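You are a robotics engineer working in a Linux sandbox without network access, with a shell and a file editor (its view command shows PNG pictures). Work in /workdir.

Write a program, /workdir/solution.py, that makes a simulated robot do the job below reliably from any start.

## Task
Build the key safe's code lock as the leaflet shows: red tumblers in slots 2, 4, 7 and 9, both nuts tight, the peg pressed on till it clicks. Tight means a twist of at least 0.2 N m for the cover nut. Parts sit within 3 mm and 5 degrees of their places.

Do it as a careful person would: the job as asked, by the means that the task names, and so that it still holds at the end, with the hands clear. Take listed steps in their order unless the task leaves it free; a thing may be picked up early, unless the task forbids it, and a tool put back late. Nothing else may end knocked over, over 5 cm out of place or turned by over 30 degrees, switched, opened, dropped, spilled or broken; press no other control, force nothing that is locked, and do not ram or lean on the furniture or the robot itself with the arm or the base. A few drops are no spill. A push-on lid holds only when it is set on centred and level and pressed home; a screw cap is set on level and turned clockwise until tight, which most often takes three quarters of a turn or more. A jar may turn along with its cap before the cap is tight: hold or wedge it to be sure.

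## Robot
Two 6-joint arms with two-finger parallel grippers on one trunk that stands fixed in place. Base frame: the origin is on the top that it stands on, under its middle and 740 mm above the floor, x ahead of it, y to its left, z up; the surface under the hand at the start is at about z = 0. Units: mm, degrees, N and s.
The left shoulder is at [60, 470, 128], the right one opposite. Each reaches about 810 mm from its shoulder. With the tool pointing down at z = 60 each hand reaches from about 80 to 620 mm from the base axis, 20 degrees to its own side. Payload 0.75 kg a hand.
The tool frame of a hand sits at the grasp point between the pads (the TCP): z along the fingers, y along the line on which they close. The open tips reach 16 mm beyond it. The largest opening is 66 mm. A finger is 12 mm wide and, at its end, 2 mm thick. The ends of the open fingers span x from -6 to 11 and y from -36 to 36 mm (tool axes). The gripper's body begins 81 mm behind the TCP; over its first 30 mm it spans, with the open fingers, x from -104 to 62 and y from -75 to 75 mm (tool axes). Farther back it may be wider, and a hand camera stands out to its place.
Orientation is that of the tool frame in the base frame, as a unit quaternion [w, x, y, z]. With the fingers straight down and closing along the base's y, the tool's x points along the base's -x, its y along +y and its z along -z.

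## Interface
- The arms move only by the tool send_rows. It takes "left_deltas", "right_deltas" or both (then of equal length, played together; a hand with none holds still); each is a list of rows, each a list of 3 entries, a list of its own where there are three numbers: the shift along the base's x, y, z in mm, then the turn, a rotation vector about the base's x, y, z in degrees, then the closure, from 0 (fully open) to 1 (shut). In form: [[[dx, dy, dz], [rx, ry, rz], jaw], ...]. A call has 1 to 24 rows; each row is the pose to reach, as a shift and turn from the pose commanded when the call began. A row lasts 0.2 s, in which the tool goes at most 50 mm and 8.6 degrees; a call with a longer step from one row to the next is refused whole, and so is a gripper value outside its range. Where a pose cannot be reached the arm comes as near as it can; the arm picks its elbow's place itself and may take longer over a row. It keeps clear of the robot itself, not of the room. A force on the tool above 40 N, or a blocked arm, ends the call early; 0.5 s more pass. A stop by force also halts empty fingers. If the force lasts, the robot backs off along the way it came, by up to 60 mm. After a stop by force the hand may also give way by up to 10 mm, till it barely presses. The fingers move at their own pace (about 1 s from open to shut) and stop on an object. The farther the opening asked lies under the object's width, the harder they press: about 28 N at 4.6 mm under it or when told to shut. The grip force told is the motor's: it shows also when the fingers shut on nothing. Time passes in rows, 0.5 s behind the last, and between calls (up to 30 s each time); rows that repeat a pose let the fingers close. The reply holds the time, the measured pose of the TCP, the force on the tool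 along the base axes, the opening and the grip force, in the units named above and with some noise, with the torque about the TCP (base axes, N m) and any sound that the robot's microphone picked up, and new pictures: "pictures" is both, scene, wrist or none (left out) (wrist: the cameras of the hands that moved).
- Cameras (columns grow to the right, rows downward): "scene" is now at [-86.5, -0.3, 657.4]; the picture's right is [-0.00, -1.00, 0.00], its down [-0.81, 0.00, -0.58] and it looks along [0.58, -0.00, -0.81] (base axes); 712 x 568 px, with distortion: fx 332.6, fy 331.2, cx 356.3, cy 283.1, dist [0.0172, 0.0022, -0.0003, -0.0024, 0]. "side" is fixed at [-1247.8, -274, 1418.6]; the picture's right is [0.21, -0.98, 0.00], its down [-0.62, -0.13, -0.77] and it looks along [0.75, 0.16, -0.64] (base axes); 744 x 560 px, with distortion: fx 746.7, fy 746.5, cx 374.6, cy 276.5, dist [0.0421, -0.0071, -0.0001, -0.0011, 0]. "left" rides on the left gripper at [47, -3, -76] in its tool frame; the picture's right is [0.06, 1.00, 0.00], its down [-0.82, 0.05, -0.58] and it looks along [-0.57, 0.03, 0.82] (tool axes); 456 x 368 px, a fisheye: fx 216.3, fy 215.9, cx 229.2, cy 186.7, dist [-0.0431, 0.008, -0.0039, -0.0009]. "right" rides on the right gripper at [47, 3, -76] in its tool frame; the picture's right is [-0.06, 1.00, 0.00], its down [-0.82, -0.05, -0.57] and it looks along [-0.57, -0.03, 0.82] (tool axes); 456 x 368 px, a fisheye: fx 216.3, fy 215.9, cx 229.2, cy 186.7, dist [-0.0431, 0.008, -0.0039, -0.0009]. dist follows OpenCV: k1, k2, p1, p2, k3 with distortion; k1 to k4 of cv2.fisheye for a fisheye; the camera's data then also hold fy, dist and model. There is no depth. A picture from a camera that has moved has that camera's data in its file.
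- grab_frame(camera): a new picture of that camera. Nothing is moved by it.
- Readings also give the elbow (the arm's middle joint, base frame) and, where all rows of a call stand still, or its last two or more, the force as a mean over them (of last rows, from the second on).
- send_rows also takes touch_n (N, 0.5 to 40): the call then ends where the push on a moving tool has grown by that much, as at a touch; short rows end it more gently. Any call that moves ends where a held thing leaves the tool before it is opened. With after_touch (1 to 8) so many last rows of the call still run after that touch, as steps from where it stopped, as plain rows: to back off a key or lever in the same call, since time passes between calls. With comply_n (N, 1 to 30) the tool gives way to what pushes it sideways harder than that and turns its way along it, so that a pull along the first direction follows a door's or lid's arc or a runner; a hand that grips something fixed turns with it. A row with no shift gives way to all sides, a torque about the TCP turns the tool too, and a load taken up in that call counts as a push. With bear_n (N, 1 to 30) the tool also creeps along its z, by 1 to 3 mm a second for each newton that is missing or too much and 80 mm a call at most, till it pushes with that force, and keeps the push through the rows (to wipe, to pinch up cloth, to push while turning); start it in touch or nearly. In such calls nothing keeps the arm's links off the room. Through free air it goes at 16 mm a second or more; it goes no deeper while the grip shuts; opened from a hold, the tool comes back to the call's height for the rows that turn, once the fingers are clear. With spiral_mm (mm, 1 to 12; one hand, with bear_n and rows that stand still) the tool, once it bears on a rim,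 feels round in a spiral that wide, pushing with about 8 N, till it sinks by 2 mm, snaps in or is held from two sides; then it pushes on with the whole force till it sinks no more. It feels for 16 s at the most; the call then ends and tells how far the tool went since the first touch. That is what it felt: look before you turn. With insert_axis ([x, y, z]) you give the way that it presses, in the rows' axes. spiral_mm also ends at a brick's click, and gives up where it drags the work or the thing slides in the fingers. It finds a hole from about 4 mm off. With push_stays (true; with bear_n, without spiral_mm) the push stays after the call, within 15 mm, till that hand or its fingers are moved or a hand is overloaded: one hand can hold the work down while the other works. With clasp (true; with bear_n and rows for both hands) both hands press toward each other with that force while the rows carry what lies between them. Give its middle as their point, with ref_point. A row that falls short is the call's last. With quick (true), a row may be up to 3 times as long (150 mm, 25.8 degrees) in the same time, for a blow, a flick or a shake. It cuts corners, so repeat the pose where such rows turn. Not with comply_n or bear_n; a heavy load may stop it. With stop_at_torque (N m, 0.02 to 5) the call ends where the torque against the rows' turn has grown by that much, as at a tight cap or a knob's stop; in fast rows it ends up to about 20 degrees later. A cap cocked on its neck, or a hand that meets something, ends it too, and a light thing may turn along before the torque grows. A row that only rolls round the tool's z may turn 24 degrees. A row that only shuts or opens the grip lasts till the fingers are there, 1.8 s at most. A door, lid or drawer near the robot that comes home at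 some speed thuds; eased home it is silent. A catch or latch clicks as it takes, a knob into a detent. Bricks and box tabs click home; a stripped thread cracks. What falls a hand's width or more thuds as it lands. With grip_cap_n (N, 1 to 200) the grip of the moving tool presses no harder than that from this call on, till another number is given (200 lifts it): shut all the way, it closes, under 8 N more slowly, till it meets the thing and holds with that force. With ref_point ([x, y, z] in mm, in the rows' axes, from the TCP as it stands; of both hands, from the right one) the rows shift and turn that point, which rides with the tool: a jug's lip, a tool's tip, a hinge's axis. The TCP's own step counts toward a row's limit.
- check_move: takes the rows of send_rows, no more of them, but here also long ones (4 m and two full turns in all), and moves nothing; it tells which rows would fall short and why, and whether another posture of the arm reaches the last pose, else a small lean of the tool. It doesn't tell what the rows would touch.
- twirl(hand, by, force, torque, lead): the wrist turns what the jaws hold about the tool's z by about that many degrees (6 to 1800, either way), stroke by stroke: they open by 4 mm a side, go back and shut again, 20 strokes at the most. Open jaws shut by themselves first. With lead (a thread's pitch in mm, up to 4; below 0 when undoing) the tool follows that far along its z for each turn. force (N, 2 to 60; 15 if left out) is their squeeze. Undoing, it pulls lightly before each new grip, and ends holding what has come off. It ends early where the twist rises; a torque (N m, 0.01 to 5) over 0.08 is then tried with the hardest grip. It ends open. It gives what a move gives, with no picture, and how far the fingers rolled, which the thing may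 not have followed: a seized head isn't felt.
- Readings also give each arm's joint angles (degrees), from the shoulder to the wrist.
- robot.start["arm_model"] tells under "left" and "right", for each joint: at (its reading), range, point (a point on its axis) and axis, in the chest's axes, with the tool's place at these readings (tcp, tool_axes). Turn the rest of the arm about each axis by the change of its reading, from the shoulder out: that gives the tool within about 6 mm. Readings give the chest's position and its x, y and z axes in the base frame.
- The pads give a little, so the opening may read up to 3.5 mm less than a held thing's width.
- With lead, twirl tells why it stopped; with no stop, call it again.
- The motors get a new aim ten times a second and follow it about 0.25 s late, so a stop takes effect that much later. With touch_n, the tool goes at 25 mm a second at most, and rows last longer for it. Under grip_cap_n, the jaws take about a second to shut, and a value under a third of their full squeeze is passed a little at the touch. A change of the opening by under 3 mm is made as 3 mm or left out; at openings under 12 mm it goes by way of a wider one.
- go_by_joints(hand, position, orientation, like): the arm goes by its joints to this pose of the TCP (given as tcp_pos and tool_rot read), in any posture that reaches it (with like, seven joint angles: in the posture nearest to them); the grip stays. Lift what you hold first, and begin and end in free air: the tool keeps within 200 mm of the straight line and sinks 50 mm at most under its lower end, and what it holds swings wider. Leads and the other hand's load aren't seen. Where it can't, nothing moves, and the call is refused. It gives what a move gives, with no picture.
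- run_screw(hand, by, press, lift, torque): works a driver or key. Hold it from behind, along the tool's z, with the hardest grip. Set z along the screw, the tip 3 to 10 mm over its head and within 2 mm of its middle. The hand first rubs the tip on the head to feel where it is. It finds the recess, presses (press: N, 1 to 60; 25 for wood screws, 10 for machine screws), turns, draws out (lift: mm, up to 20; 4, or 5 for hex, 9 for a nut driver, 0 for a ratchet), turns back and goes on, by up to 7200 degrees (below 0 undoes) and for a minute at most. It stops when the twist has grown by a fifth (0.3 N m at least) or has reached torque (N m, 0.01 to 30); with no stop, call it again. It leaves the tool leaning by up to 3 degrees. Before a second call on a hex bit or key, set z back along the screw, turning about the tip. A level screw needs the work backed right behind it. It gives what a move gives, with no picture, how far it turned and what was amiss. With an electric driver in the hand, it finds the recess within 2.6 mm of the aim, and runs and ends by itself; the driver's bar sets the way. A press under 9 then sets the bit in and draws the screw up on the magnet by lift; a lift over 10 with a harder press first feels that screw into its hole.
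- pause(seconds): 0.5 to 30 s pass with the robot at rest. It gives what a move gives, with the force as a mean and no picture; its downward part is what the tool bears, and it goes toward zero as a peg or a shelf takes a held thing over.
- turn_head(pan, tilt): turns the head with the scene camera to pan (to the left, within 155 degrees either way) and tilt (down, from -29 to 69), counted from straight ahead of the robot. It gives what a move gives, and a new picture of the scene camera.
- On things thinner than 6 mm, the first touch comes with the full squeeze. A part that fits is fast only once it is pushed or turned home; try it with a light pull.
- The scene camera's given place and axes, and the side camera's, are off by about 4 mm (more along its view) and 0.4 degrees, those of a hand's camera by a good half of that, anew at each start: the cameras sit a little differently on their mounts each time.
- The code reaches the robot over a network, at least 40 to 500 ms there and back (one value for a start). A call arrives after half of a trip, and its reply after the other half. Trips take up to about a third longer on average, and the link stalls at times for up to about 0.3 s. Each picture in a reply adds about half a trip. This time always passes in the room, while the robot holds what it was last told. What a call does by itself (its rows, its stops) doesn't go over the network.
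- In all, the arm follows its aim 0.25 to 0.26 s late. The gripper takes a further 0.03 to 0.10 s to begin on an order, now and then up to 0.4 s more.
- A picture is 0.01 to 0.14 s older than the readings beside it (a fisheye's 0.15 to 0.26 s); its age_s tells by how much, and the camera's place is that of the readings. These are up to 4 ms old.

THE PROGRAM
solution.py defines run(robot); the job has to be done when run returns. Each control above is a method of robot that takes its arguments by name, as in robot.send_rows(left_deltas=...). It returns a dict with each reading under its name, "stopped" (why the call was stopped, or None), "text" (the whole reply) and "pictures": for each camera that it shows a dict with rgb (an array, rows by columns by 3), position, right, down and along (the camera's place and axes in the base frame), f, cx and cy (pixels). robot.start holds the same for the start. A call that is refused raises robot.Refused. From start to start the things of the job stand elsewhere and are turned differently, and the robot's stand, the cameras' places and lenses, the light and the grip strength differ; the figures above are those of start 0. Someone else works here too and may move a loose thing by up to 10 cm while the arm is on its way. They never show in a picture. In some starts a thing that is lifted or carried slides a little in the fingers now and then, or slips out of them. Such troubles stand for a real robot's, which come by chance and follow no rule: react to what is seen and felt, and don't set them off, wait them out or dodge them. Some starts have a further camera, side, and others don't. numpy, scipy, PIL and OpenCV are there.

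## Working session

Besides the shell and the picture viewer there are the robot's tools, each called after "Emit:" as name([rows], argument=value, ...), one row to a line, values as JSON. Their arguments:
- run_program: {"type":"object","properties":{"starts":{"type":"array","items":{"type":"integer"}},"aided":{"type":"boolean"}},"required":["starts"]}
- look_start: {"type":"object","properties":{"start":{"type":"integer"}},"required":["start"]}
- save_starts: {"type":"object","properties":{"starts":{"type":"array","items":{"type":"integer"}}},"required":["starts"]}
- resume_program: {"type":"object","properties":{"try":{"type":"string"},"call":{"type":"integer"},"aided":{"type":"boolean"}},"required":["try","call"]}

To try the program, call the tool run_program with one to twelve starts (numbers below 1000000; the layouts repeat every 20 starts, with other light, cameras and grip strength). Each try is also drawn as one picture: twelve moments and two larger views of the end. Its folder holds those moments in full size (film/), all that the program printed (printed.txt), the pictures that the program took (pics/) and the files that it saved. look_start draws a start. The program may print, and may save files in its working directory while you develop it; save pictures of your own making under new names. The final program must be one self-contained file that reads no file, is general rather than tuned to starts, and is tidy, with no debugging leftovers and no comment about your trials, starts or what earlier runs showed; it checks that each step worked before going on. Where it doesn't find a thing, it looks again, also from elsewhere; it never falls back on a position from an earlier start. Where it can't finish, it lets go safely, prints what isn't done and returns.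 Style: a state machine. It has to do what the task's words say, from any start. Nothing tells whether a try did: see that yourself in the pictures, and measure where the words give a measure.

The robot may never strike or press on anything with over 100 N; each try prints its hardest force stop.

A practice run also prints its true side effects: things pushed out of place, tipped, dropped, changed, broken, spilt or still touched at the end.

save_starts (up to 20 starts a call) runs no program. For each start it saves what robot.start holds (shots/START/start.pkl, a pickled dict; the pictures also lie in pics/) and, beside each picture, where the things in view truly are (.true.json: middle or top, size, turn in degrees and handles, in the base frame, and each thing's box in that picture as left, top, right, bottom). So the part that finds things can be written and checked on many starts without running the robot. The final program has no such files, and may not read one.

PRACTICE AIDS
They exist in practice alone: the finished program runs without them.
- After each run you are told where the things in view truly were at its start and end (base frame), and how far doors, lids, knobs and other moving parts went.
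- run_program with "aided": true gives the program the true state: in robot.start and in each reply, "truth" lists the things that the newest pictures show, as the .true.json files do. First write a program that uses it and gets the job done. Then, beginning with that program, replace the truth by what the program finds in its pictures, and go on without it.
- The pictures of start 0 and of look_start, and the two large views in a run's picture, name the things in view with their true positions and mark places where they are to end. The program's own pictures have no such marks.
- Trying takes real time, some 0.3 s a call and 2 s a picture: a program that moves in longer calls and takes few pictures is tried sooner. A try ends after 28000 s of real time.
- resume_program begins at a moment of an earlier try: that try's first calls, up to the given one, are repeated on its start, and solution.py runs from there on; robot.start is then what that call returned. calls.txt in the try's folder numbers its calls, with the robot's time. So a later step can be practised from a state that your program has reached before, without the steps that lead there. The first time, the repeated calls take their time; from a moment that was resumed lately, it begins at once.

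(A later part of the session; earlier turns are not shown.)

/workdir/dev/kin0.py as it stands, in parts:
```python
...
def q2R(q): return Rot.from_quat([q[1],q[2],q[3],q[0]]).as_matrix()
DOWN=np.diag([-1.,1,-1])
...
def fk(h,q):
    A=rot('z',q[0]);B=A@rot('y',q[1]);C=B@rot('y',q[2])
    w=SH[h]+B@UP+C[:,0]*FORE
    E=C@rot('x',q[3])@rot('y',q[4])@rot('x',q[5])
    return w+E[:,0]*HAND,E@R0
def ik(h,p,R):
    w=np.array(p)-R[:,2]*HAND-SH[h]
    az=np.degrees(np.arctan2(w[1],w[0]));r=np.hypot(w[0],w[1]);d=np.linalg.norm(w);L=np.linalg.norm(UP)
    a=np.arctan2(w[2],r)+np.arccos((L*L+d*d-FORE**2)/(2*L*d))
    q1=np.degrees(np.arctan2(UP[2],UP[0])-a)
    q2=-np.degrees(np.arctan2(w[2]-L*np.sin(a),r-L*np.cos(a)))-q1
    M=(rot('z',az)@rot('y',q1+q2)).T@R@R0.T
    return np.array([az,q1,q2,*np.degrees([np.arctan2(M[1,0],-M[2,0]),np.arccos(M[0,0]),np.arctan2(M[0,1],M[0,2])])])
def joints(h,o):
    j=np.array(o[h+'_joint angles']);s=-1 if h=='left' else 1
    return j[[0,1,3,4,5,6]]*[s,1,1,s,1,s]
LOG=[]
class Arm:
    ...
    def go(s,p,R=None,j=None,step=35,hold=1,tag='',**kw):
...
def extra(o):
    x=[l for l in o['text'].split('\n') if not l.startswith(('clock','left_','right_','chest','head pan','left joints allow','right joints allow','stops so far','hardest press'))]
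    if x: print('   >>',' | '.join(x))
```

```bash
cd /workdir; sed -i 's/return j\[\[0,1,3,4,5,6\]\]\*\[s,1,1,s,1,s\]/return j[[0,1,3,4,5,6]]*[s,1,1,s,1,s]-[0,0,90,0,0,0]/' dev/kin0.py; cat > tmp/an.py <<'EOF'
import sys; sys.path.insert(0,'dev')
from kin0 import *
np.set_printoptions(precision=2,suppress=True,linewidth=160)
for s in (0,1,2,4):
    LOG=pickle.load(open(f'runs/005_start{s}/log.pkl','rb'))
    print('start',s)
    res=[];E=[];C={'left':[],'right':[]}
    for e in LOG[1:]:
        o=e['o'];h=e['h']
        q=joints(h,o);p,R=fk(h,q)
        res.append(np.r_[np.array(o[h+'_tcp_pos'])-p,Rot.from_matrix(q2R(o[h+'_tool_rot'])@R.T).as_rotvec(degrees=True)])
        qc=ik(h,e['p'],e['R'])
        q0=ik(h,[250,0,120],DOWN)
        if s==0 and e['tag'] in('ramp',): print(round((qc-q0)[0]/.8,2),q-q0,qc-q,o[h+'_tcp_pos'],o[h+'_contact_force'])
        if e['tag']=='ramp': E.append(qc-q)
        if h in o['pictures']:
            c=o['pictures'][h];Rc=np.array([c['right'],c['down'],c['along']]).T;Rq=q2R(o[h+'_tool_rot'])
            C[h].append(np.r_[R.T@(c['position']-o[h+'_tcp_pos']),Rot.from_matrix(R.T@Rc).as_rotvec(degrees=True),Rot.from_matrix(Rq.T@Rc).as_rotvec(degrees=True),Rc.T@(c['position']-o[h+'_tcp_pos'])])
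    print(np.mean(res,0),np.std(res,0));print(np.min(E,0),np.max(E,0))
    if s<2:
        for h in C: print(h,np.mean(C[h],0),np.std(C[h],0))
EOF
python3 tmp/an.py
```

```text
start 0
0.0 [-0.01 -0.59  0.49  0.3  -0.2  -0.01] [ 0.01  0.59 -0.49 -0.3   0.2   0.01] [250.4, 1.5, 122.1] [1.8, -0.2, 2.5]
0.2 [-0.01 -0.49  0.79  0.7  -0.2  -0.01] [ 0.17  0.65 -0.55 -0.3   0.6   0.41] [251.2, 3.0, 120.1] [-0.8, -1.0, 1.7]
0.4 [-0.01 -0.29  1.39  1.2   0.3   0.19] [ 0.33  0.61 -0.91 -0.4   0.5   0.61] [251.3, 7.7, 115.7] [-2.2, 3.5, 0.9]
0.6 [-0.01 -0.19  1.49  1.7   0.5   0.49] [ 0.49  0.67 -0.77 -0.5   0.7   0.71] [252.5, 9.3, 114.3] [0.6, -1.4, 2.8]
0.8 [ 0.29 -0.09  1.89  1.7   0.8   1.29] [ 0.35  0.73 -0.93 -0.1   0.8   0.31] [254.1, 13.0, 111.3] [0.3, -2.6, 3.6]
1.0 [0.39 0.01 2.39 2.3  1.3  1.79] [ 0.41  0.79 -1.19 -0.3   0.7   0.21] [255.4, 17.5, 108.1] [-3.2, 5.1, 0.5]
0.87 [0.39 0.11 2.29 2.3  1.2  1.79] [ 0.31  0.59 -1.24 -0.55  0.55 -0.04] [255.5, 17.4, 107.3] [-3.2, 6.4, 0.5]
0.75 [0.39 0.11 2.29 2.   0.8  1.59] [ 0.21  0.49 -1.39 -0.5   0.7  -0.09] [255.3, 15.7, 107.2] [-1.0, 2.3, 0.2]
0.62 [0.39 0.11 2.29 1.8  0.6  1.39] [ 0.11  0.39 -1.54 -0.55  0.65 -0.14] [255.0, 14.8, 106.9] [-2.3, 7.8, -1.0]
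0.5 [0.39 0.11 1.79 1.5  0.6  1.09] [ 0.01  0.29 -1.19 -0.5   0.4  -0.09] [254.8, 12.2, 109.9] [-0.6, 4.8, -1.0]
0.37 [0.39 0.11 1.49 1.2  0.6  0.79] [-0.09  0.19 -1.04 -0.45  0.15 -0.04] [254.4, 10.5, 111.1] [-2.6, 7.6, -2.4]
0.25 [0.39 0.11 1.19 0.8  0.5  0.79] [-0.19  0.09 -0.89 -0.3  -0.   -0.29] [253.7, 8.4, 112.9] [-2.4, 8.5, -1.3]
0.12 [ 0.19  0.11  1.09  0.5  -0.3   0.39] [-0.09 -0.01 -0.94 -0.25  0.55 -0.14] [251.8, 4.8, 112.8] [0.7, -1.0, 0.6]
0.0 [0.19 0.21 0.79 0.5  0.   0.09] [-0.19 -0.21 -0.79 -0.5  -0.   -0.09] [251.8, 4.3, 114.2] [-1.1, 4.2, -2.0]
-0.12 [-0.01  0.21  0.69  0.3  -0.5  -0.41] [-0.09 -0.31 -0.84 -0.55  0.25  0.16] [250.1, 1.4, 114.7] [0.8, 0.0, -1.3]
-0.25 [-0.11  0.21  0.69 -0.   -0.8  -0.41] [-0.09 -0.41 -0.99 -0.5   0.3  -0.09] [249.1, -0.3, 114.6] [-0.2, 3.5, -2.0]
-0.37 [-0.41  0.21  0.49 -0.2  -1.1  -1.01] [ 0.11 -0.51 -0.94 -0.55  0.35  0.26] [246.9, -3.3, 116.4] [1.5, -3.2, -0.6]
-0.5 [-0.41  0.21  0.49 -0.4  -1.5  -1.01] [ 0.01 -0.61 -1.09 -0.6   0.5   0.01] [246.9, -5.0, 116.1] [1.9, -5.4, -0.3]
-0.62 [-0.41  0.21  0.29 -0.8  -1.4  -1.31] [-0.09 -0.71 -1.04 -0.45  0.15  0.06] [245.4, -5.7, 117.1] [0.2, 2.9, -3.3]
-0.75 [-0.51  0.21  0.09 -0.9  -2.   -1.51] [-0.09 -0.81 -0.99 -0.6   0.5   0.01] [245.6, -9.0, 118.0] [2.8, -7.9, -1.6]
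-0.88 [-0.61  0.21  0.09 -1.3  -2.2  -1.51] [-0.09 -0.91 -1.14 -0.45  0.45 -0.24] [243.7, -10.3, 118.4] [3.2, -6.3, -2.3]
-1.0 [-0.81  0.11 -0.01 -1.3  -2.4  -2.11] [ 0.01 -0.91 -1.19 -0.7   0.4   0.11] [242.3, -11.7, 118.7] [0.8, -0.3, -3.8]
-0.88 [-0.81  0.01 -0.01 -1.3  -2.5  -2.11] [ 0.11 -0.71 -1.04 -0.45  0.75  0.36] [242.5, -12.3, 119.7] [3.9, -9.9, 0.0]
-0.75 [-0.81  0.01 -0.01 -1.   -2.1  -2.11] [ 0.21 -0.61 -0.89 -0.5   0.6   0.61] [243.0, -10.7, 120.1] [1.6, -1.7, -2.0]
-0.62 [-0.81  0.01  0.09 -0.8  -1.7  -2.01] [ 0.31 -0.51 -0.84 -0.45  0.45  0.76] [243.5, -9.2, 119.8] [0.6, -1.8, -2.1]
-0.5 [-0.71  0.01  0.09 -0.8  -1.5  -1.51] [ 0.31 -0.41 -0.69 -0.2   0.5   0.51] [243.8, -8.0, 119.9] [1.5, -6.1, -0.2]
-0.37 [-0.71  0.01  0.09 -0.3  -1.3  -1.31] [ 0.41 -0.31 -0.54 -0.45  0.55  0.56] [245.0, -6.5, 119.9] [2.6, -7.8, 2.2]
-0.25 [-0.61  0.01  0.49 -0.3  -1.2  -1.11] [ 0.41 -0.21 -0.79 -0.2   0.7   0.61] [245.1, -4.3, 117.7] [3.0, -6.9, 0.9]
-0.12 [-0.51  0.01  0.79  0.2  -1.1  -0.71] [ 0.41 -0.11 -0.94 -0.45  0.85  0.46] [246.2, -2.4, 116.2] [1.4, -6.0, 0.5]
0.0 [-0.41  0.01  0.79  0.2  -0.6  -0.61] [ 0.41 -0.01 -0.79 -0.2   0.6   0.61] [247.2, 0.2, 116.0] [0.5, -3.2, -0.5]
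0.12 [-0.21  0.01  0.79  0.2  -0.5  -0.11] [ 0.31  0.09 -0.64  0.05  0.75  0.36] [248.1, 1.1, 115.7] [1.1, -6.2, 2.1]
0.25 [-0.11  0.01  0.89  0.5  -0.1  -0.11] [ 0.31  0.19 -0.59  0.    0.6   0.61] [249.3, 3.1, 116.1] [0.7, -2.1, 1.0]
0.37 [-0.01  0.01  1.09  0.8   0.2   0.39] [ 0.31  0.29 -0.64 -0.05  0.55  0.36] [250.8, 5.7, 115.0] [0.3, -4.2, 2.0]
0.5 [-0.01  0.01  1.39  1.1   0.2   0.49] [ 0.41  0.39 -0.79 -0.1   0.8   0.51] [250.8, 7.4, 113.1] [-0.9, -1.2, 1.0]
0.62 [0.09 0.01 1.59 1.4  0.5  0.79] [ 0.41  0.49 -0.84 -0.15  0.75  0.46] [252.5, 9.8, 112.4] [-0.6, -0.9, 1.6]
0.75 [0.19 0.01 1.69 1.9  1.   1.19] [ 0.41  0.59 -0.79 -0.4   0.5   0.31] [253.5, 12.8, 111.8] [-2.8, 3.8, -0.5]
0.87 [0.29 0.01 1.79 2.1  1.   1.19] [ 0.41  0.69 -0.74 -0.35  0.75  0.56] [254.9, 14.0, 110.8] [-0.1, -2.0, 2.9]
1.0 [0.39 0.11 1.89 2.1  1.4  1.39] [ 0.41  0.69 -0.69 -0.1   0.6   0.61] [255.7, 15.9, 109.6] [0.2, -0.3, 1.7]
[ 0.05  0.03  0.07  0.01 -0.04  0.03] [0.28 0.2  0.33 0.08 0.05 0.08]
[-0.19 -0.91 -1.54 -0.7  -0.   -0.29] [ 0.49  0.79 -0.49  0.05  0.85  0.76]
left [ 47.22  -3.66 -76.86 -28.08 -26.49  83.49 -28.05 -26.48  83.54  -0.82   5.5  -90.11] [0.17 0.15 0.15 0.04 0.06 0.04 0.06 0.06 0.05 0.15 0.18 0.16]
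right [ 48.49   2.33 -75.38 -26.88 -28.59  90.17 -26.85 -28.54  90.13  -0.61   3.71 -89.58] [0.18 0.16 0.12 0.06 0.04 0.04 0.07 0.07 0.04 0.18 0.19 0.16]
start 1
[ 0.07  0.06  0.03  0.   -0.04  0.03] [0.29 0.24 0.28 0.06 0.06 0.07]
[-0.19 -1.01 -1.95 -0.9  -0.   -0.19] [ 0.71  0.77 -0.34 -0.35  1.5   0.76]
left [ 47.25  -3.66 -76.86 -28.09 -26.44  83.55 -28.04 -26.44  83.61  -0.79   5.45 -90.13] [0.17 0.15 0.13 0.05 0.06 0.04 0.05 0.05 0.04 0.16 0.14 0.15]
right [ 48.44   2.36 -75.4  -26.88 -28.55  90.22 -26.85 -28.53  90.18  -0.56   3.71 -89.57] [0.14 0.17 0.15 0.06 0.05 0.03 0.06 0.05 0.04 0.15 0.14 0.14]
start 2
[ 0.02  0.04 -0.07  0.02 -0.03  0.03] [0.29 0.21 0.33 0.08 0.06 0.07]
[-0.29 -0.81 -1.39 -0.65 -0.05 -0.34] [ 0.61  0.91 -0.39  0.    0.95  0.71]
start 4
[ 0.06  0.    0.09 -0.   -0.05  0.01] [0.28 0.2  0.25 0.07 0.06 0.07]
[-0.19 -0.81 -1.39 -0.75  0.25 -0.44] [ 0.51  0.81 -0.44 -0.05  0.9   0.81]
```

```bash
cd /workdir; cat dev/kin0.py > solution.py; cat >> solution.py <<'EOF'
def run(robot):
    A=Arm(robot,'left')
    P=np.array([250,0,75.])
    A.go(P,DOWN,tag='first')
    for k in range(3): LOG.append(dict(h='left',p=A.p,R=A.R,o=robot.pause(seconds=0.5),tag='pause'))
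    for k in range(10): A.go(P,hold=0,tag='same')
    for k in range(4): A.go(P,hold=6,tag='samelong')
    for k in range(3): LOG.append(dict(h='left',p=A.p,R=A.R,o=robot.pause(seconds=3),tag='pause'))
    for k in range(1,21): A.go(P+[0,0.5*k,0],hold=0,tag='y')
    for k in range(1,21): A.go(P+[0,10,0.8*k],hold=0,tag='z')
    for k in range(1,11): A.go(P+[0,10+2*k,16],hold=3,step=0.4,tag='yslow')
    pickle.dump(LOG,open('log.pkl','wb'))
EOF
```

```text
(no output)
```

Emit:
run_program(starts=[0], aided=true)

```text
start 0: the program ran to its end; ended at 109 s after 71 calls; force stops 0; side effects: none; picture: runs/006_start0/film.png
truly, at the start (base frame, mm): lock slide middle [416.0, -181.0, 24.0], turned -24.0 degrees; return spring middle [397.0, 124.0, 25.0], turned 28.0 degrees; plain tumbler middle [329.0, 371.0, 4.0], turned 177.0 degrees; code tumbler middle [342.0, 250.0, 26.0], turned 65.0 degrees; plain tumbler middle [163.0, 331.0, 26.0], turned -99.0 degrees; code tumbler middle [245.0, 275.0, 26.0], turned -170.0 degrees; plain tumbler middle [259.0, 185.0, 26.0], turned -20.0 degrees; plain tumbler middle [206.0, 121.0, 26.0], turned -105.0 degrees; code tumbler middle [274.0, 224.0, 26.0], turned 156.0 degrees; plain tumbler middle [111.0, 283.0, 7.0], turned 96.0 degrees; code tumbler middle [238.0, 141.0, 26.0], turned -153.0 degrees; plain tumbler middle [289.0, 342.0, 26.0], turned 131.0 degrees; lock cover middle [225.0, -235.0, 33.0], turned -90.0 degrees; cover nut middle [401.0, 56.0, 19.0], turned -105.0 degrees; cover nut middle [418.0, -287.0, 19.0], turned 5.0 degrees; key peg middle [324.0, -144.0, 21.0], turned -3.0 degrees
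truly, at the end (base frame, mm): lock slide middle [416.0, -181.0, 24.0], turned -24.0 degrees; return spring middle [397.0, 124.0, 25.0], turned 28.0 degrees; plain tumbler middle [329.0, 371.0, 4.0], turned 177.0 degrees; code tumbler middle [342.0, 250.0, 26.0], turned 65.0 degrees; plain tumbler middle [163.0, 331.0, 26.0], turned -99.0 degrees; code tumbler middle [245.0, 275.0, 26.0], turned -170.0 degrees; plain tumbler middle [259.0, 185.0, 26.0], turned -20.0 degrees; plain tumbler middle [206.0, 121.0, 26.0], turned -105.0 degrees; code tumbler middle [274.0, 224.0, 26.0], turned 156.0 degrees; plain tumbler middle [111.0, 283.0, 7.0], turned 96.0 degrees; code tumbler middle [238.0, 141.0, 26.0], turned -153.0 degrees; plain tumbler middle [289.0, 342.0, 26.0], turned 131.0 degrees; lock cover middle [225.0, -235.0, 33.0], turned -90.0 degrees; cover nut middle [401.0, 56.0, 19.0], turned -105.0 degrees; cover nut middle [418.0, -287.0, 19.0], turned 5.0 degrees; key peg middle [324.0, -144.0, 21.0], turned -3.0 degrees
```

```bash
cd /workdir; cat > tmp/an.py <<'EOF'
import sys,glob; sys.path.insert(0,'dev')
from kin0 import *
np.set_printoptions(precision=2,suppress=True,linewidth=160)
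def jac(h,q):
    p,R=fk(h,q);J=[]
    for i in range(6):
        d=np.zeros(6);d[i]=1e-3
        p2,R2=fk(h,q+d);J.append(np.r_[(p2-p)/1000,Rot.from_matrix(R2@R.T).as_rotvec()]/np.radians(1e-3))
    return np.array(J).T
LOG=pickle.load(open(sorted(glob.glob('runs/*/log.pkl'))[-1],'rb'))
for e in LOG:
    o=e['o'];h='left';q=joints(h,o);qc=ik(h,e['p'],e['R'])
    tau=jac(h,q).T@np.r_[o[h+'_contact_force'],o[h+'_moment']]
    print(e['tag'][:5],e['p'][1:],o[h+'_tcp_pos'],(qc-q).round(1),tau.round(1)[:5])
LOG=pickle.load(open(f'runs/005_start0/log.pkl','rb'))
E=[];T=[]
for e in LOG[1:]:
    if e['tag'] in('ramp','rand'):
        o=e['o'];q=joints(h,o);E.append(ik(h,e['p'],e['R'])-q);T.append(jac(h,q).T@np.r_[o[h+'_contact_force'],o[h+'_moment']])
E=np.array(E);T=np.array(T)
for j in range(6):
    c=np.polyfit(E[:,j],T[:,j],1);print(j,c,T[:,j].std(),(T[:,j]-np.polyval(c,E[:,j])).std())
EOF
python3 tmp/an.py
```

```text
first [ 0. 75.] [248.7, 4.1, 73.1] [ 0.1  0.4 -1.1 -0.4  0.1 -0.1] [-0.   1.   3.1 -0.1  2.1]
pause [ 0. 75.] [248.8, 3.9, 73.1] [ 0.1  0.4 -1.  -0.4  0.1 -0.1] [-0.4  1.1  3.3 -0.1  2.2]
pause [ 0. 75.] [248.8, 3.9, 73.1] [ 0.1  0.4 -1.  -0.4  0.1 -0.1] [0.1 0.8 3.1 0.  2.3]
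pause [ 0. 75.] [248.8, 3.9, 73.1] [ 0.1  0.4 -1.  -0.4  0.1 -0.1] [0.1 0.8 3.3 0.1 2.4]
same [ 0. 75.] [248.8, 3.9, 73.1] [ 0.1  0.4 -1.  -0.4  0.1 -0.1] [0.4 1.  3.1 0.2 2.1]
same [ 0. 75.] [248.8, 3.9, 73.1] [ 0.1  0.4 -1.  -0.4  0.1 -0.1] [0.3 0.8 3.2 0.1 2.3]
same [ 0. 75.] [248.8, 3.9, 73.1] [ 0.1  0.4 -1.  -0.4  0.1 -0.1] [0.2 1.  2.9 0.1 2. ]
same [ 0. 75.] [248.8, 3.9, 73.1] [ 0.1  0.4 -1.  -0.4  0.1 -0.1] [-0.1  0.6  3.  -0.   2.2]
same [ 0. 75.] [248.8, 3.9, 73.1] [ 0.1  0.4 -1.  -0.4  0.1 -0.1] [0.3 1.  3.4 0.1 2.4]
same [ 0. 75.] [248.8, 3.9, 73.1] [ 0.1  0.4 -1.  -0.4  0.1 -0.1] [0.3 0.8 3.  0.2 2.2]
same [ 0. 75.] [248.8, 3.9, 73.1] [ 0.1  0.4 -1.  -0.4  0.1 -0.1] [-0.4  0.8  3.1 -0.2  2.2]
same [ 0. 75.] [248.8, 3.9, 73.1] [ 0.1  0.4 -1.  -0.4  0.1 -0.1] [0.5 1.1 3.6 0.1 2.5]
same [ 0. 75.] [248.8, 3.9, 73.1] [ 0.1  0.4 -1.  -0.4  0.1 -0.1] [0.1 0.7 3.2 0.1 2.3]
same [ 0. 75.] [248.8, 3.9, 73.1] [ 0.1  0.4 -1.  -0.4  0.1 -0.1] [-0.2  1.3  3.3 -0.1  2.1]
samel [ 0. 75.] [248.8, 3.9, 73.1] [ 0.1  0.4 -1.  -0.4  0.1 -0.1] [0.1 0.5 3.  0.1 2.3]
samel [ 0. 75.] [248.8, 3.9, 73.1] [ 0.1  0.4 -1.  -0.4  0.1 -0.1] [0.3 0.9 3.1 0.1 2.2]
samel [ 0. 75.] [248.8, 3.9, 73.1] [ 0.1  0.4 -1.  -0.4  0.1 -0.1] [0.1 0.6 2.8 0.1 2.1]
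samel [ 0. 75.] [248.8, 3.9, 73.1] [ 0.1  0.4 -1.  -0.4  0.1 -0.1] [-0.3  0.7  3.1 -0.1  2.3]
pause [ 0. 75.] [248.8, 3.9, 73.1] [ 0.1  0.4 -1.  -0.4  0.1 -0.1] [0.2 0.8 3.  0.1 2.2]
pause [ 0. 75.] [248.8, 3.9, 73.1] [ 0.1  0.4 -1.  -0.4  0.1 -0.1] [0.3 0.7 3.1 0.1 2.3]
pause [ 0. 75.] [248.8, 3.8, 73.1] [ 0.1  0.4 -1.  -0.4  0.1 -0.1] [0.1 0.8 3.3 0.1 2.3]
y [ 0.5 75. ] [248.8, 3.8, 73.1] [ 0.1  0.3 -0.9 -0.4  0.  -0.1] [0.2 0.9 3.3 0.  2.3]
y [ 1. 75.] [249.2, 3.5, 73.0] [ 0.2  0.2 -0.7 -0.4  0.2 -0. ] [0.3 0.6 1.2 0.1 0.8]
y [ 1.5 75. ] [249.3, 3.2, 73.0] [ 0.2  0.1 -0.5 -0.4  0.2 -0. ] [ 0.2 -0.8 -0.6  0.1 -0.1]
y [ 2. 75.] [249.3, 3.2, 73.0] [ 0.2  0.  -0.4 -0.4  0.1 -0. ] [-0.1 -0.6 -1.2 -0.1 -0.7]
y [ 2.5 75. ] [249.3, 3.2, 73.0] [ 0.2 -0.1 -0.2 -0.4  0.1  0. ] [ 0.3 -0.8 -1.2  0.1 -0.6]
y [ 3. 75.] [249.0, 3.8, 71.9] [ 0.2 -0.2 -0.2 -0.4  0.1  0. ] [-0.1 -0.9 -2.2 -0.  -1.3]
y [ 3.5 75. ] [248.5, 4.8, 70.4] [ 0.3 -0.3 -0.5 -0.4  0.1  0.1] [-0.2 -0.8 -2.4 -0.  -1.6]
y [ 4. 75.] [248.5, 4.9, 70.4] [ 0.3 -0.4 -0.3 -0.4  0.   0.1] [-0.5 -0.8 -2.1 -0.2 -1.3]
y [ 4.5 75. ] [248.0, 5.7, 68.7] [ 0.3 -0.5 -0.4 -0.4  0.1  0.1] [ 0.  -0.5 -2.6  0.  -1.8]
y [ 5. 75.] [247.7, 7.0, 67.0] [ 0.3 -0.5 -0.6 -0.4  0.2  0.1] [-0.3 -0.7 -2.9 -0.1 -1.9]
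y [ 5.5 75. ] [247.6, 7.1, 66.9] [ 0.3 -0.6 -0.5 -0.4  0.1  0.1] [ 0.2 -0.7 -3.   0.  -2.1]
y [ 6. 75.] [247.6, 7.1, 66.9] [ 0.4 -0.7 -0.3 -0.4  0.1  0.2] [-0.1 -0.7 -2.9 -0.  -2. ]
y [ 6.5 75. ] [247.1, 7.9, 65.2] [ 0.4 -0.8 -0.5 -0.4  0.1  0.2] [-0.6 -0.4 -3.3 -0.2 -2.5]
y [ 7. 75.] [247.0, 8.0, 65.1] [ 0.4 -0.9 -0.3 -0.4  0.1  0.2] [-0.7 -0.2 -3.  -0.2 -2.3]
y [ 7.5 75. ] [246.9, 9.1, 64.0] [ 0.4 -0.9 -0.5 -0.4  0.3  0.2] [ 0.1 -0.1 -3.  -0.  -2.4]
y [ 8. 75.] [246.8, 9.2, 63.9] [ 0.5 -1.  -0.5 -0.4  0.2  0.3] [ 0.  -0.6 -3.7 -0.1 -2.7]
y [ 8.5 75. ] [247.1, 9.4, 63.9] [ 0.5 -1.1 -0.3 -0.4  0.1  0.3] [-0.  -0.  -3.1 -0.1 -2.5]
y [ 9. 75.] [247.1, 10.7, 64.1] [ 0.4 -1.  -0.5 -0.4  0.2  0.3] [-0.2 -0.2 -3.4 -0.1 -2.6]
y [ 9.5 75. ] [247.1, 10.6, 65.2] [ 0.4 -0.9 -0.4 -0.4  0.2  0.3] [-0.6 -0.2 -3.4 -0.3 -2.6]
y [10. 75.] [247.1, 10.7, 65.2] [ 0.4 -1.  -0.2 -0.4  0.1  0.3] [ 0.4  0.2 -2.9  0.1 -2.5]
z [10.  75.8] [246.6, 11.7, 65.5] [ 0.4 -0.8 -0.6 -0.4  0.2  0.3] [-0.3 -0.  -3.3 -0.2 -2.6]
z [10.  76.6] [246.6, 12.6, 65.7] [ 0.4 -0.9 -0.8 -0.4  0.3  0.3] [-0.1  1.  -1.4 -0.1 -1.6]
z [10.  77.4] [246.5, 12.6, 65.7] [ 0.4 -0.9 -0.9 -0.4  0.4  0.3] [-0.5  1.  -1.2 -0.2 -1.5]
z [10.  78.2] [246.4, 13.0, 66.1] [ 0.4 -0.9 -0.9 -0.4  0.3  0.3] [-0.2  1.  -1.  -0.1 -1.4]
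z [10. 79.] [246.2, 13.0, 67.4] [ 0.4 -0.7 -1.  -0.4  0.3  0.3] [-0.3  0.5 -1.5 -0.2 -1.5]
z [10.  79.8] [246.1, 13.4, 67.4] [ 0.4 -0.8 -1.1 -0.4  0.4  0.3] [-0.2  1.1 -0.3 -0.1 -0.8]
z [10.  80.6] [245.9, 14.0, 67.9] [ 0.4 -0.8 -1.2 -0.4  0.3  0.3] [-0.2  1.4  0.  -0.1 -0.7]
z [10.  81.4] [245.9, 14.0, 67.9] [ 0.4 -0.8 -1.3 -0.4  0.4  0.3] [ 0.   1.7 -0.2 -0.1 -1.1]
z [10.  82.2] [245.9, 13.8, 69.1] [ 0.4 -0.9 -1.1 -0.4  0.3  0.3] [-0.1  1.7  1.  -0.1 -0. ]
z [10. 83.] [245.9, 13.8, 69.1] [ 0.4 -0.9 -1.2 -0.4  0.4  0.3] [-0.4  1.6  0.1 -0.3 -0.7]
z [10.  83.8] [246.0, 13.8, 70.0] [ 0.4 -1.  -1.2 -0.4  0.3  0.3] [-0.3  2.2  0.8 -0.2 -0.5]
z [10.  84.6] [246.0, 14.0, 70.1] [ 0.4 -1.  -1.2 -0.4  0.3  0.3] [-0.5  2.   0.9 -0.3 -0.3]
z [10.  85.4] [245.9, 14.4, 71.1] [ 0.4 -0.9 -1.2 -0.4  0.3  0.3] [-0.2  2.2  0.9 -0.2 -0.4]
z [10.  86.2] [246.1, 14.6, 72.1] [ 0.4 -0.9 -1.2 -0.4  0.3  0.3] [ 0.1  2.3  1.2 -0.1 -0.2]
z [10. 87.] [246.1, 14.7, 72.2] [ 0.4 -0.9 -1.3 -0.4  0.4  0.3] [-0.3  2.1  0.8 -0.2 -0.4]
z [10.  87.8] [246.1, 14.1, 73.7] [ 0.4 -1.  -1.1 -0.4  0.3  0.3] [-0.1  1.7  0.6 -0.1 -0.4]
z [10.  88.6] [246.1, 14.3, 74.5] [ 0.4 -0.9 -1.2 -0.4  0.3  0.3] [-0.1  2.   0.7 -0.1 -0.4]
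z [10.  89.4] [246.0, 14.5, 74.5] [ 0.4 -0.9 -1.3 -0.4  0.4  0.3] [-0.   1.6  0.4 -0.1 -0.5]
z [10.  90.2] [246.2, 14.2, 75.8] [ 0.3 -1.  -1.3 -0.4  0.4  0.3] [-0.4  2.2  1.1 -0.2 -0.3]
z [10. 91.] [245.9, 14.4, 77.3] [ 0.3 -0.8 -1.3 -0.4  0.3  0.3] [ 0.1  1.7  0.8 -0.  -0.2]
yslow [12. 91.] [246.3, 13.8, 79.8] [ 0.4 -0.9 -0.6 -0.4  0.2  0.4] [-0.1  0.2 -2.2 -0.2 -1.9]
yslow [14. 91.] [247.0, 15.1, 80.5] [ 0.4 -1.  -0.5 -0.4  0.2  0.5] [-0.4  0.2 -2.5 -0.3 -2.1]
yslow [16. 91.] [246.6, 16.8, 81.5] [ 0.5 -1.  -0.3 -0.4  0.1  0.6] [-0.2 -0.2 -3.2 -0.1 -2.5]
yslow [18. 91.] [246.8, 18.6, 81.4] [ 0.5 -0.9 -0.4 -0.4  0.1  0.6] [-0.4 -0.3 -3.5 -0.3 -2.6]
yslow [20. 91.] [246.9, 20.9, 81.5] [ 0.5 -0.9 -0.4 -0.4  0.2  0.6] [ 0.1  0.  -3.  -0.  -2.4]
yslow [22. 91.] [247.4, 22.4, 81.1] [ 0.4 -1.1 -0.2 -0.4  0.1  0.6] [-0.1  0.2 -2.8 -0.2 -2.3]
yslow [24. 91.] [247.4, 24.2, 82.3] [ 0.5 -1.  -0.1 -0.4 -0.   0.6] [-0.4 -0.  -3.  -0.2 -2.3]
yslow [26. 91.] [246.6, 27.0, 82.0] [ 0.5 -0.8 -0.5 -0.4  0.1  0.6] [ 0.1 -0.2 -3.3 -0.  -2.5]
yslow [28. 91.] [247.4, 29.0, 82.5] [ 0.4 -0.8 -0.4 -0.4  0.1  0.6] [-0.5 -0.1 -2.9 -0.3 -2.2]
yslow [30. 91.] [247.0, 30.0, 81.9] [ 0.5 -1.  -0.2 -0.4  0.1  0.6] [ 0.3 -0.2 -3.5 -0.  -2.5]
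0 [-0.87  0.16] 0.32425497436912337 0.2612998456731868
1 [-1.02  0.09] 0.942395403167274 0.7739682832716276
2 [-3.27 -3.21] 1.5170807065833818 1.186914768160013
3 [-0.39 -0.14] 0.17761344382136487 0.1619280020169406
4 [-2.15  0.86] 1.098923862493268 0.9914420118393131
5 [-0.28  0.05] 0.10657945894703219 0.05597460991725784
```

```bash
cd /workdir; cat dev/kin0.py > solution.py; cat >> solution.py <<'EOF'
def play(A,qs,tag):
    rows=[]
    for q in qs:
        p,R=fk(A.h,q)
        rows.append([(p-A.p).tolist(),Rot.from_matrix(R@A.R.T).as_rotvec(degrees=True).tolist(),A.j])
    o=A.r.send_rows(**{A.h+'_deltas':rows});A.p,A.R=p,R
    LOG.append(dict(h=A.h,p=p,R=R,o=o,tag=tag));extra(o)
def run(robot):
    A=Arm(robot,'left')
    P=np.array([250,0,150.])
    A.go(P,DOWN,tag='first')
    q=ik('left',P,DOWN)+1.5
    A.go(*fk('left',q),tag='first')
    st=np.array([.03,.03,.05,.08,.08,0]);S=np.array([0,0,0,0,0,1.])
    for a in (0,0.4,0.8,1.5,3):
        for k in range(12):
            q=q+st
            play(A,[q+S*a,q-S*a,q+S*a,q],f'w{a}')
    pickle.dump(LOG,open('log.pkl','wb'))
EOF
```

```text
(no output)
```

Emit:
run_program(starts=[0], aided=true)

```text
start 0: the program ran to its end; ended at 108 s after 62 calls; force stops 0; side effects: none; picture: runs/007_start0/film.png
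truly, at the start (base frame, mm): lock slide middle [416.0, -181.0, 24.0], turned -24.0 degrees; return spring middle [397.0, 124.0, 25.0], turned 28.0 degrees; plain tumbler middle [329.0, 371.0, 4.0], turned 177.0 degrees; code tumbler middle [342.0, 250.0, 26.0], turned 65.0 degrees; plain tumbler middle [163.0, 331.0, 26.0], turned -99.0 degrees; code tumbler middle [245.0, 275.0, 26.0], turned -170.0 degrees; plain tumbler middle [259.0, 185.0, 26.0], turned -20.0 degrees; plain tumbler middle [206.0, 121.0, 26.0], turned -105.0 degrees; code tumbler middle [274.0, 224.0, 26.0], turned 156.0 degrees; plain tumbler middle [111.0, 283.0, 7.0], turned 96.0 degrees; code tumbler middle [238.0, 141.0, 26.0], turned -153.0 degrees; plain tumbler middle [289.0, 342.0, 26.0], turned 131.0 degrees; lock cover middle [225.0, -235.0, 33.0], turned -90.0 degrees; cover nut middle [401.0, 56.0, 19.0], turned -105.0 degrees; cover nut middle [418.0, -287.0, 19.0], turned 5.0 degrees; key peg middle [324.0, -144.0, 21.0], turned -3.0 degrees
truly, at the end (base frame, mm): lock slide middle [416.0, -181.0, 24.0], turned -24.0 degrees; return spring middle [397.0, 124.0, 25.0], turned 28.0 degrees; plain tumbler middle [329.0, 371.0, 4.0], turned 177.0 degrees; code tumbler middle [342.0, 250.0, 26.0], turned 65.0 degrees; plain tumbler middle [163.0, 331.0, 26.0], turned -99.0 degrees; code tumbler middle [245.0, 275.0, 26.0], turned -170.0 degrees; plain tumbler middle [259.0, 185.0, 26.0], turned -20.0 degrees; plain tumbler middle [206.0, 121.0, 26.0], turned -105.0 degrees; code tumbler middle [274.0, 224.0, 26.0], turned 156.0 degrees; plain tumbler middle [111.0, 283.0, 7.0], turned 96.0 degrees; code tumbler middle [238.0, 141.0, 26.0], turned -153.0 degrees; plain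 tumbler middle [289.0, 342.0, 26.0], turned 131.0 degrees; lock cover middle [225.0, -235.0, 33.0], turned -90.0 degrees; cover nut middle [401.0, 56.0, 19.0], turned -105.0 degrees; cover nut middle [418.0, -287.0, 19.0], turned 5.0 degrees; key peg middle [324.0, -144.0, 21.0], turned -3.0 degrees
```

```bash
cd /workdir; cat > tmp/an.py <<'EOF'
import sys,glob; sys.path.insert(0,'dev')
from kin0 import *
np.set_printoptions(precision=2,suppress=True,linewidth=160)
LOG=pickle.load(open(sorted(glob.glob('runs/*/log.pkl'))[-1],'rb'))
for e in LOG:
    o=e['o'];h='left';q=joints(h,o);qc=ik(h,e['p'],e['R'])
    print(e['tag'][:5],(o[h+'_tcp_pos']-e['p']).round(1),(qc-q).round(2))
EOF
python3 tmp/an.py
```

```text
first [-0.3  2.7 -2.5] [ 0.01  0.46 -1.2  -0.3   0.54 -0.09]
first [-1.9 -1.7  2.2] [ 0.31  0.36 -0.2  -0.1   0.44  0.51]
w0 [-2.2 -1.6  1.4] [ 0.34  0.39 -0.45 -0.12  0.52  0.31]
w0 [-2.1 -1.3  0.3] [ 0.37  0.42 -0.7  -0.24  0.8   0.31]
w0 [-1.8 -0.8  0.7] [ 0.4   0.45 -0.65 -0.36  0.78  0.31]
w0 [-2.8 -1.1 -0.7] [ 0.43  0.48 -0.9  -0.28  0.96  0.31]
w0 [-2.6 -0.7  0.1] [ 0.46  0.51 -0.85 -0.4   0.84  0.31]
w0 [-2.3  0.8  0.5] [ 0.29  0.54 -0.8  -0.22  0.42  0.21]
w0 [-2.4  0.3  0.7] [ 0.32  0.57 -0.75 -0.14  0.5   0.21]
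w0 [-2.3  0.1  1. ] [ 0.35  0.5  -0.7  -0.26  0.48  0.21]
w0 [-2.5 -0.5  1.4] [ 0.38  0.53 -0.65 -0.18  0.56  0.21]
w0 [-2.5 -1.   1.8] [ 0.41  0.56 -0.6  -0.3   0.64  0.21]
w0 [-2.7 -1.   1.3] [ 0.44  0.59 -0.75 -0.22  0.82  0.21]
w0 [-2.3 -1.2  1. ] [ 0.47  0.62 -0.8  -0.34  0.9   0.21]
w0.4 [-2.3  0.2 -1.4] [ 0.4   0.25 -0.75 -0.36  0.48  0.21]
w0.4 [-2.5 -0.8 -1.4] [ 0.43  0.28 -0.8  -0.28  0.76  0.21]
w0.4 [-2.5 -0.7 -0.9] [ 0.46  0.31 -0.75 -0.4   0.74  0.21]
w0.4 [-2.5 -0.3 -1. ] [ 0.49  0.34 -0.8  -0.42  0.62  0.21]
w0.4 [-2.8  0.1 -2.5] [ 0.42  0.37 -1.15 -0.34  0.9   0.21]
w0.4 [-3.4  0.2 -2.1] [ 0.45  0.4  -1.1  -0.26  0.78  0.21]
w0.4 [-2.4  0.1 -1.7] [ 0.28  0.43 -1.05 -0.18  0.86  0.11]
w0.4 [-2.8  1.7 -1.1] [ 0.31  0.46 -1.   -0.2   0.34  0.11]
w0.4 [-2.6  1.3 -0.8] [ 0.24  0.49 -0.95 -0.12  0.42  0.11]
w0.4 [-1.9  0.7 -0.3] [ 0.27  0.52 -0.9  -0.24  0.6   0.21]
w0.4 [-2.2  0.7 -2. ] [ 0.3   0.55 -1.25 -0.36  0.98  0.21]
w0.4 [-2.9  2.2 -1.2] [ 0.33  0.58 -1.2  -0.38  0.36  0.21]
w0.8 [-3.2  1.6 -0.9] [ 0.36  0.51 -1.15 -0.3   0.44  0.21]
w0.8 [-2.4  1.6 -0.5] [ 0.29  0.54 -1.1  -0.32  0.52  0.01]
w0.8 [-2.6  1.  -0.1] [ 0.32  0.57 -1.05 -0.24  0.6   0.01]
w0.8 [-2.6  1.5 -0.3] [ 0.35  0.6  -1.1  -0.36  0.48  0.11]
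w0.8 [-2.3  0.4 -0.6] [ 0.38  0.63 -1.15 -0.28  0.96  0.11]
w0.8 [-2.3  0.6 -0.1] [ 0.41  0.66 -1.1  -0.3   0.84  0.01]
w0.8 [-2.5  2.2 -0.4] [ 0.24  0.59 -1.05 -0.32  0.32 -0.09]
w0.8 [-2.1  0.9 -0.7] [ 0.27  0.52 -1.   -0.24  0.6   0.01]
w0.8 [-2.7  2.2  0.2] [ 0.3   0.55 -0.95 -0.36  0.08 -0.09]
w0.8 [-1.8  0.7 -1.5] [ 0.33  0.58 -1.2  -0.28  0.96  0.01]
w0.8 [-2.7  2.6 -0.5] [ 0.36  0.61 -1.25 -0.3   0.34  0.01]
w0.8 [-2.9  2.  -0.1] [ 0.29  0.64 -1.2  -0.22  0.42  0.01]
w1.5 [-2.4  1.4  0.2] [ 0.32  0.67 -1.15 -0.34  0.6  -0.19]
w1.5 [-2.6  2.6 -0.6] [ 0.35  0.6  -1.1  -0.36  0.18 -0.29]
w1.5 [-2.1  2.3  0.2] [ 0.28  0.63 -1.05 -0.48  0.36 -0.29]
w1.5 [-1.8  1.3 -1.1] [ 0.31  0.66 -1.3  -0.4   0.84 -0.29]
w1.5 [-2.   2.3 -0.3] [ 0.24  0.69 -1.25 -0.42  0.52 -0.39]
w1.5 [-1.8  1.6  0.1] [ 0.27  0.72 -1.2  -0.44  0.6  -0.39]
w1.5 [-1.7  1.8  0.2] [ 0.3   0.65 -1.15 -0.46  0.58 -0.29]
w1.5 [-2.2  2.8 -0.2] [ 0.33  0.68 -1.2  -0.48  0.36 -0.39]
w1.5 [-1.7  1.4  0.2] [ 0.26  0.71 -1.15 -0.4   0.74 -0.19]
w1.5 [-1.   1.2  0.3] [ 0.29  0.64 -1.1  -0.42  0.82 -0.29]
w1.5 [-1.3  1.1  0.7] [ 0.22  0.67 -1.05 -0.34  0.7  -0.49]
w1.5 [-1.1  1.3  0.4] [ 0.25  0.6  -1.   -0.46  0.68 -0.39]
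w3 [-1.4  1.5 -0.4] [ 0.28  0.63 -1.25 -0.48  0.86 -0.49]
w3 [-1.4  1.7 -0.1] [ 0.31  0.66 -1.2  -0.4   0.74 -0.29]
w3 [-1.6  1.2  0.2] [ 0.24  0.69 -1.15 -0.22  0.72 -0.29]
w3 [-1.6  1.5 -0.9] [ 0.27  0.72 -1.4  -0.34  1.   -0.39]
w3 [-1.7  2.4 -0.1] [ 0.2   0.75 -1.35 -0.26  0.68 -0.39]
w3 [-1.9  3.4  0.2] [ 0.23  0.78 -1.3  -0.38  0.36 -0.49]
w3 [-1.5  2.7  0.5] [ 0.26  0.81 -1.25 -0.5   0.54 -0.49]
w3 [-1.6  2.3  0.9] [ 0.19  0.84 -1.2  -0.32  0.52 -0.59]
w3 [-1.3  1.9  0.7] [ 0.22  0.77 -1.25 -0.34  0.7  -0.69]
w3 [-1.3  2.1  0.9] [ 0.25  0.8  -1.2  -0.36  0.58 -0.49]
w3 [-1.1  1.5  1.1] [ 0.18  0.83 -1.15 -0.28  0.76 -0.39]
w3 [-1.   2.2  1.1] [ 0.21  0.86 -1.2  -0.4   0.74 -0.39]
```

```bash
cd /workdir; cat >> dev/kin0.py <<'EOF'
def play(A,qs,tag,**kw):
    rows=[]
    for q in qs:
        p,R=fk(A.h,q)
        rows.append([(p-A.p).tolist(),Rot.from_matrix(R@A.R.T).as_rotvec(degrees=True).tolist(),A.j])
    o=A.r.send_rows(**{A.h+'_deltas':rows},**kw);A.p,A.R=p,R
    LOG.append(dict(h=A.h,p=p,R=R,o=o,tag=tag));extra(o)
    return o
EOF
cat dev/kin0.py > solution.py; cat >> solution.py <<'EOF'
def run(robot):
    A=Arm(robot,'left')
    P=np.array([250,100,130.])
    A.go(P,DOWN,tag='first')
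    q=ik('left',P,DOWN)
    I=np.eye(6);band=np.array([.35,.85,.55,.4,.45,.45])
    def centre(): play(A,[q+band*a for a in(1.6,1.6,-1.4,-1.4,1.2,1.2,-1.05,-1.05,.9,.9,-.75,-.75,.6,.6,0)],'ctr')
    centre()
    for k in range(6): play(A,[q+I[5]*5*(-1)**k],'spin')
    for j,st,n in ((4,.1,16),(3,.1,12),(2,.05,18),(0,.03,18),(1,.04,18)):
        centre()
        for k in range(n): play(A,[q+I[j]*(band[j]*.6+st*k)],f'j{j}')
    for k in range(10): play(A,[q+band*2*(-1)**k],'AB')
    pickle.dump(LOG,open('log.pkl','wb'))
EOF
```

```text
(no output)
```

Emit:
run_program(starts=[2], aided=true)

```text
start 2: the program ran to its end; ended at 104 s after 105 calls; force stops 0; side effects: none; picture: runs/008_start2/film.png
truly, at the start (base frame, mm): lock slide middle [441.0, -54.0, 24.0], turned 72.0 degrees; return spring middle [373.0, 162.0, 25.0], turned -113.0 degrees; plain tumbler middle [259.0, 267.0, 26.0], turned -180.0 degrees; code tumbler middle [397.0, 239.0, 26.0], turned -178.0 degrees; plain tumbler middle [191.0, 344.0, 26.0], turned 134.0 degrees; code tumbler middle [142.0, 125.0, 26.0], turned 51.0 degrees; plain tumbler middle [324.0, 152.0, 26.0], turned -85.0 degrees; plain tumbler middle [173.0, 13.0, 26.0], turned -75.0 degrees; code tumbler middle [360.0, 227.0, 26.0], turned 21.0 degrees; plain tumbler middle [202.0, 119.0, 26.0], turned -4.0 degrees; code tumbler middle [162.0, 272.0, 26.0], turned -51.0 degrees; plain tumbler middle [348.0, 273.0, 26.0], turned 68.0 degrees; lock cover middle [225.0, -235.0, 33.0], turned -90.0 degrees; cover nut middle [336.0, 39.0, 19.0], turned 106.0 degrees; cover nut middle [390.0, -272.0, 19.0], turned -97.0 degrees; key peg middle [303.0, -125.0, 21.0], turned 2.0 degrees
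truly, at the end (base frame, mm): lock slide middle [441.0, -54.0, 24.0], turned 72.0 degrees; return spring middle [373.0, 162.0, 25.0], turned -113.0 degrees; plain tumbler middle [259.0, 267.0, 26.0], turned -180.0 degrees; code tumbler middle [397.0, 239.0, 26.0], turned -178.0 degrees; plain tumbler middle [191.0, 344.0, 26.0], turned 134.0 degrees; code tumbler middle [142.0, 125.0, 26.0], turned 51.0 degrees; plain tumbler middle [324.0, 152.0, 26.0], turned -85.0 degrees; plain tumbler middle [173.0, 13.0, 26.0], turned -75.0 degrees; code tumbler middle [360.0, 227.0, 26.0], turned 21.0 degrees; plain tumbler middle [202.0, 119.0, 26.0], turned -4.0 degrees; code tumbler middle [162.0, 272.0, 26.0], turned -51.0 degrees; plain tumbler middle [348.0, 273.0, 26.0], turned 68.0 degrees; lock cover middle [225.0, -235.0, 33.0], turned -90.0 degrees; cover nut middle [336.0, 39.0, 19.0], turned 106.0 degrees; cover nut middle [390.0, -272.0, 19.0], turned -97.0 degrees; key peg middle [303.0, -125.0, 21.0], turned 2.0 degrees
```

```bash
cd /workdir; cat > tmp/an.py <<'EOF'
import sys,glob; sys.path.insert(0,'dev')
from kin0 import *
LOG=pickle.load(open(sorted(glob.glob('runs/*/log.pkl'))[-1],'rb'))
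f=lambda v:' '.join(f'{int(round(x*10))}' for x in v)
for e in LOG:
    o=e['o'];h='left';q=joints(h,o);qc=ik(h,e['p'],e['R']);p=np.array(o[h+'_tcp_pos'])
    if e['tag'] in('ctr','first'): q0=q;p0=p;print('e',f(qc-q))
    print(e['tag'][:5],f(p-p0),'|',f(q-q0))
EOF
python3 tmp/an.py | paste - - 
```

```text
e 1 -2 -1 -2 1 -1	first 0 0 0 | 0 0 0 0 0 0
e 1 4 -3 -6 -2 2	ctr 0 0 0 | 0 0 0 0 0 0
spin -12 -14 2 | 0 0 0 -6 -3 48	spin -9 -9 2 | 0 0 0 -4 -2 -44
spin -9 -9 2 | 0 0 0 -4 -2 46	spin -10 -8 -1 | 0 0 0 -4 -2 -44
spin -10 -8 -1 | 0 0 0 -4 -2 43	spin -9 -6 -1 | 0 0 0 -3 -1 -45
e 2 4 -6 -5 -1 3	ctr 0 0 0 | 0 0 0 0 0 0
j4 0 0 0 | 0 0 0 0 0 0	j4 0 0 0 | 0 0 0 0 0 0
j4 -3 5 0 | 0 0 0 0 1 0	j4 -3 5 0 | 0 0 0 0 1 0
j4 -23 18 1 | 0 0 0 -3 7 0	j4 -24 19 1 | 0 0 0 -3 8 0
j4 -23 18 1 | 0 0 0 -3 7 0	j4 -23 18 1 | 0 0 0 -3 7 0
j4 -27 27 1 | 0 0 0 -3 10 0	j4 -27 27 1 | 0 0 0 -3 10 0
j4 -27 27 1 | 0 0 0 -3 10 0	j4 -27 27 1 | 0 0 0 -3 10 0
j4 -31 33 1 | 0 0 0 -3 12 0	j4 -31 33 1 | 0 0 0 -3 12 0
j4 -35 40 2 | 0 0 0 -3 14 0	j4 -35 40 2 | 0 0 0 -3 15 0
e 2 5 -8 -2 -4 2	ctr 0 0 0 | 0 0 0 0 0 0
j3 11 -1 1 | 0 0 0 2 -1 0	j3 11 -1 1 | 0 0 0 2 -1 0
j3 20 -4 0 | 0 0 0 4 -3 0	j3 24 -5 0 | 0 0 0 5 -4 0
j3 24 -5 0 | 0 0 0 5 -4 0	j3 25 -9 1 | 0 0 0 5 -6 0
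j3 40 -2 -1 | 0 0 0 9 -6 0	j3 40 -2 -1 | 0 0 0 9 -6 0
j3 40 -2 -1 | 0 0 0 9 -6 0	j3 40 -2 -1 | 0 0 0 9 -6 0
j3 40 -2 -1 | 0 0 0 9 -6 0	j3 53 3 1 | 0 0 0 13 -6 0
e 3 7 -9 -4 -2 3	ctr 0 0 0 | 0 0 0 0 0 0
j2 1 -5 2 | 0 0 0 0 -3 0	j2 5 -13 2 | 0 0 0 0 -5 0
j2 5 -13 2 | 0 0 0 0 -5 0	j2 3 -11 -7 | 0 0 2 0 -7 0
j2 3 -11 -7 | 0 0 2 0 -7 0	j2 -5 1 -7 | 0 0 2 -1 -3 0
j2 -5 1 -7 | 0 0 2 -1 -3 0	j2 -5 1 -7 | 0 0 2 -1 -3 0
j2 -5 1 -7 | 0 0 2 -1 -3 0	j2 -5 1 -7 | 0 0 2 -1 -3 0
j2 -4 0 -7 | 0 0 2 -1 -3 0	j2 -6 3 -16 | 0 0 4 -1 -4 0
j2 -4 1 -17 | 0 0 4 -1 -4 0	j2 -7 6 -19 | 0 0 5 -1 -5 0
j2 -12 12 -31 | 0 0 7 -1 -5 0	j2 -12 13 -31 | 0 0 7 -1 -5 0
j2 -12 13 -36 | 0 0 8 -1 -6 0	j2 -11 14 -36 | 0 0 8 -1 -6 0
e 2 2 -5 -3 3 0	ctr 0 0 0 | 0 0 0 0 0 0
j0 0 0 0 | 0 0 0 0 0 0	j0 -1 0 0 | 0 0 0 0 0 0
j0 -1 0 0 | 0 0 0 0 0 0	j0 -1 0 0 | 0 0 0 0 0 0
j0 0 0 0 | 0 0 0 0 0 0	j0 0 0 0 | 0 0 0 0 0 -1
j0 0 0 0 | 0 0 0 0 0 -1	j0 9 5 0 | 1 0 0 0 0 -1
j0 9 5 0 | 1 0 0 0 0 -1	j0 9 5 0 | 1 0 0 0 0 -1
j0 17 10 1 | 3 0 0 0 0 -1	j0 17 10 1 | 3 0 0 0 0 -1
j0 17 10 1 | 3 0 0 0 0 -1	j0 17 10 1 | 3 0 0 0 0 -1
j0 17 10 1 | 3 0 0 0 0 -1	j0 16 9 1 | 3 0 0 -1 0 -1
j0 16 9 1 | 3 0 0 -1 0 -1	j0 24 15 3 | 4 0 0 -1 0 -1
e 2 3 -7 -6 1 2	ctr 0 0 0 | 0 0 0 0 0 0
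j1 -6 -4 -2 | 0 0 0 -2 -1 0	j1 -9 -6 -2 | 0 0 0 -3 -1 0
j1 -9 -6 -2 | 0 0 0 -3 -1 0	j1 -9 -6 -2 | 0 0 0 -3 -1 0
j1 -9 -6 -2 | 0 0 0 -3 -1 0	j1 -7 -9 -2 | 0 0 0 -3 -2 0
j1 -8 -13 -3 | 0 0 0 -3 -3 0	j1 -6 -18 -3 | 0 0 0 -3 -4 0
j1 -10 -13 -20 | 0 2 0 -4 -2 0	j1 -11 -12 -20 | 0 2 0 -4 -1 0
j1 -11 -11 -20 | 0 2 0 -4 -1 0	j1 -11 -11 -20 | 0 2 0 -4 -1 0
j1 -9 -14 -20 | 0 2 0 -4 -2 0	j1 -3 -7 -26 | 0 3 0 -2 -1 0
j1 -5 -6 -36 | 0 5 0 -2 -1 0	j1 -5 -6 -36 | 0 5 0 -2 -1 0
j1 -5 -6 -37 | 0 5 0 -2 -1 0	j1 -5 -6 -37 | 0 5 0 -2 -1 0
AB 14 69 -105 | 5 9 8 3 5 9	AB -19 -108 110 | -4 -5 -15 -12 -5 -6
AB 19 42 -99 | 3 13 2 4 6 6	AB -11 -88 99 | -2 -6 -12 -11 -5 -5
AB 32 59 -115 | 7 13 5 2 4 9	AB -3 -80 82 | -1 -6 -7 -9 -10 -1
AB 16 68 -131 | 5 10 11 3 -1 7	AB -20 -80 87 | -2 -8 -5 -11 -10 -3
AB 21 51 -123 | 5 13 6 3 2 6	AB -32 -75 84 | -5 -10 -3 -9 -11 -5
```

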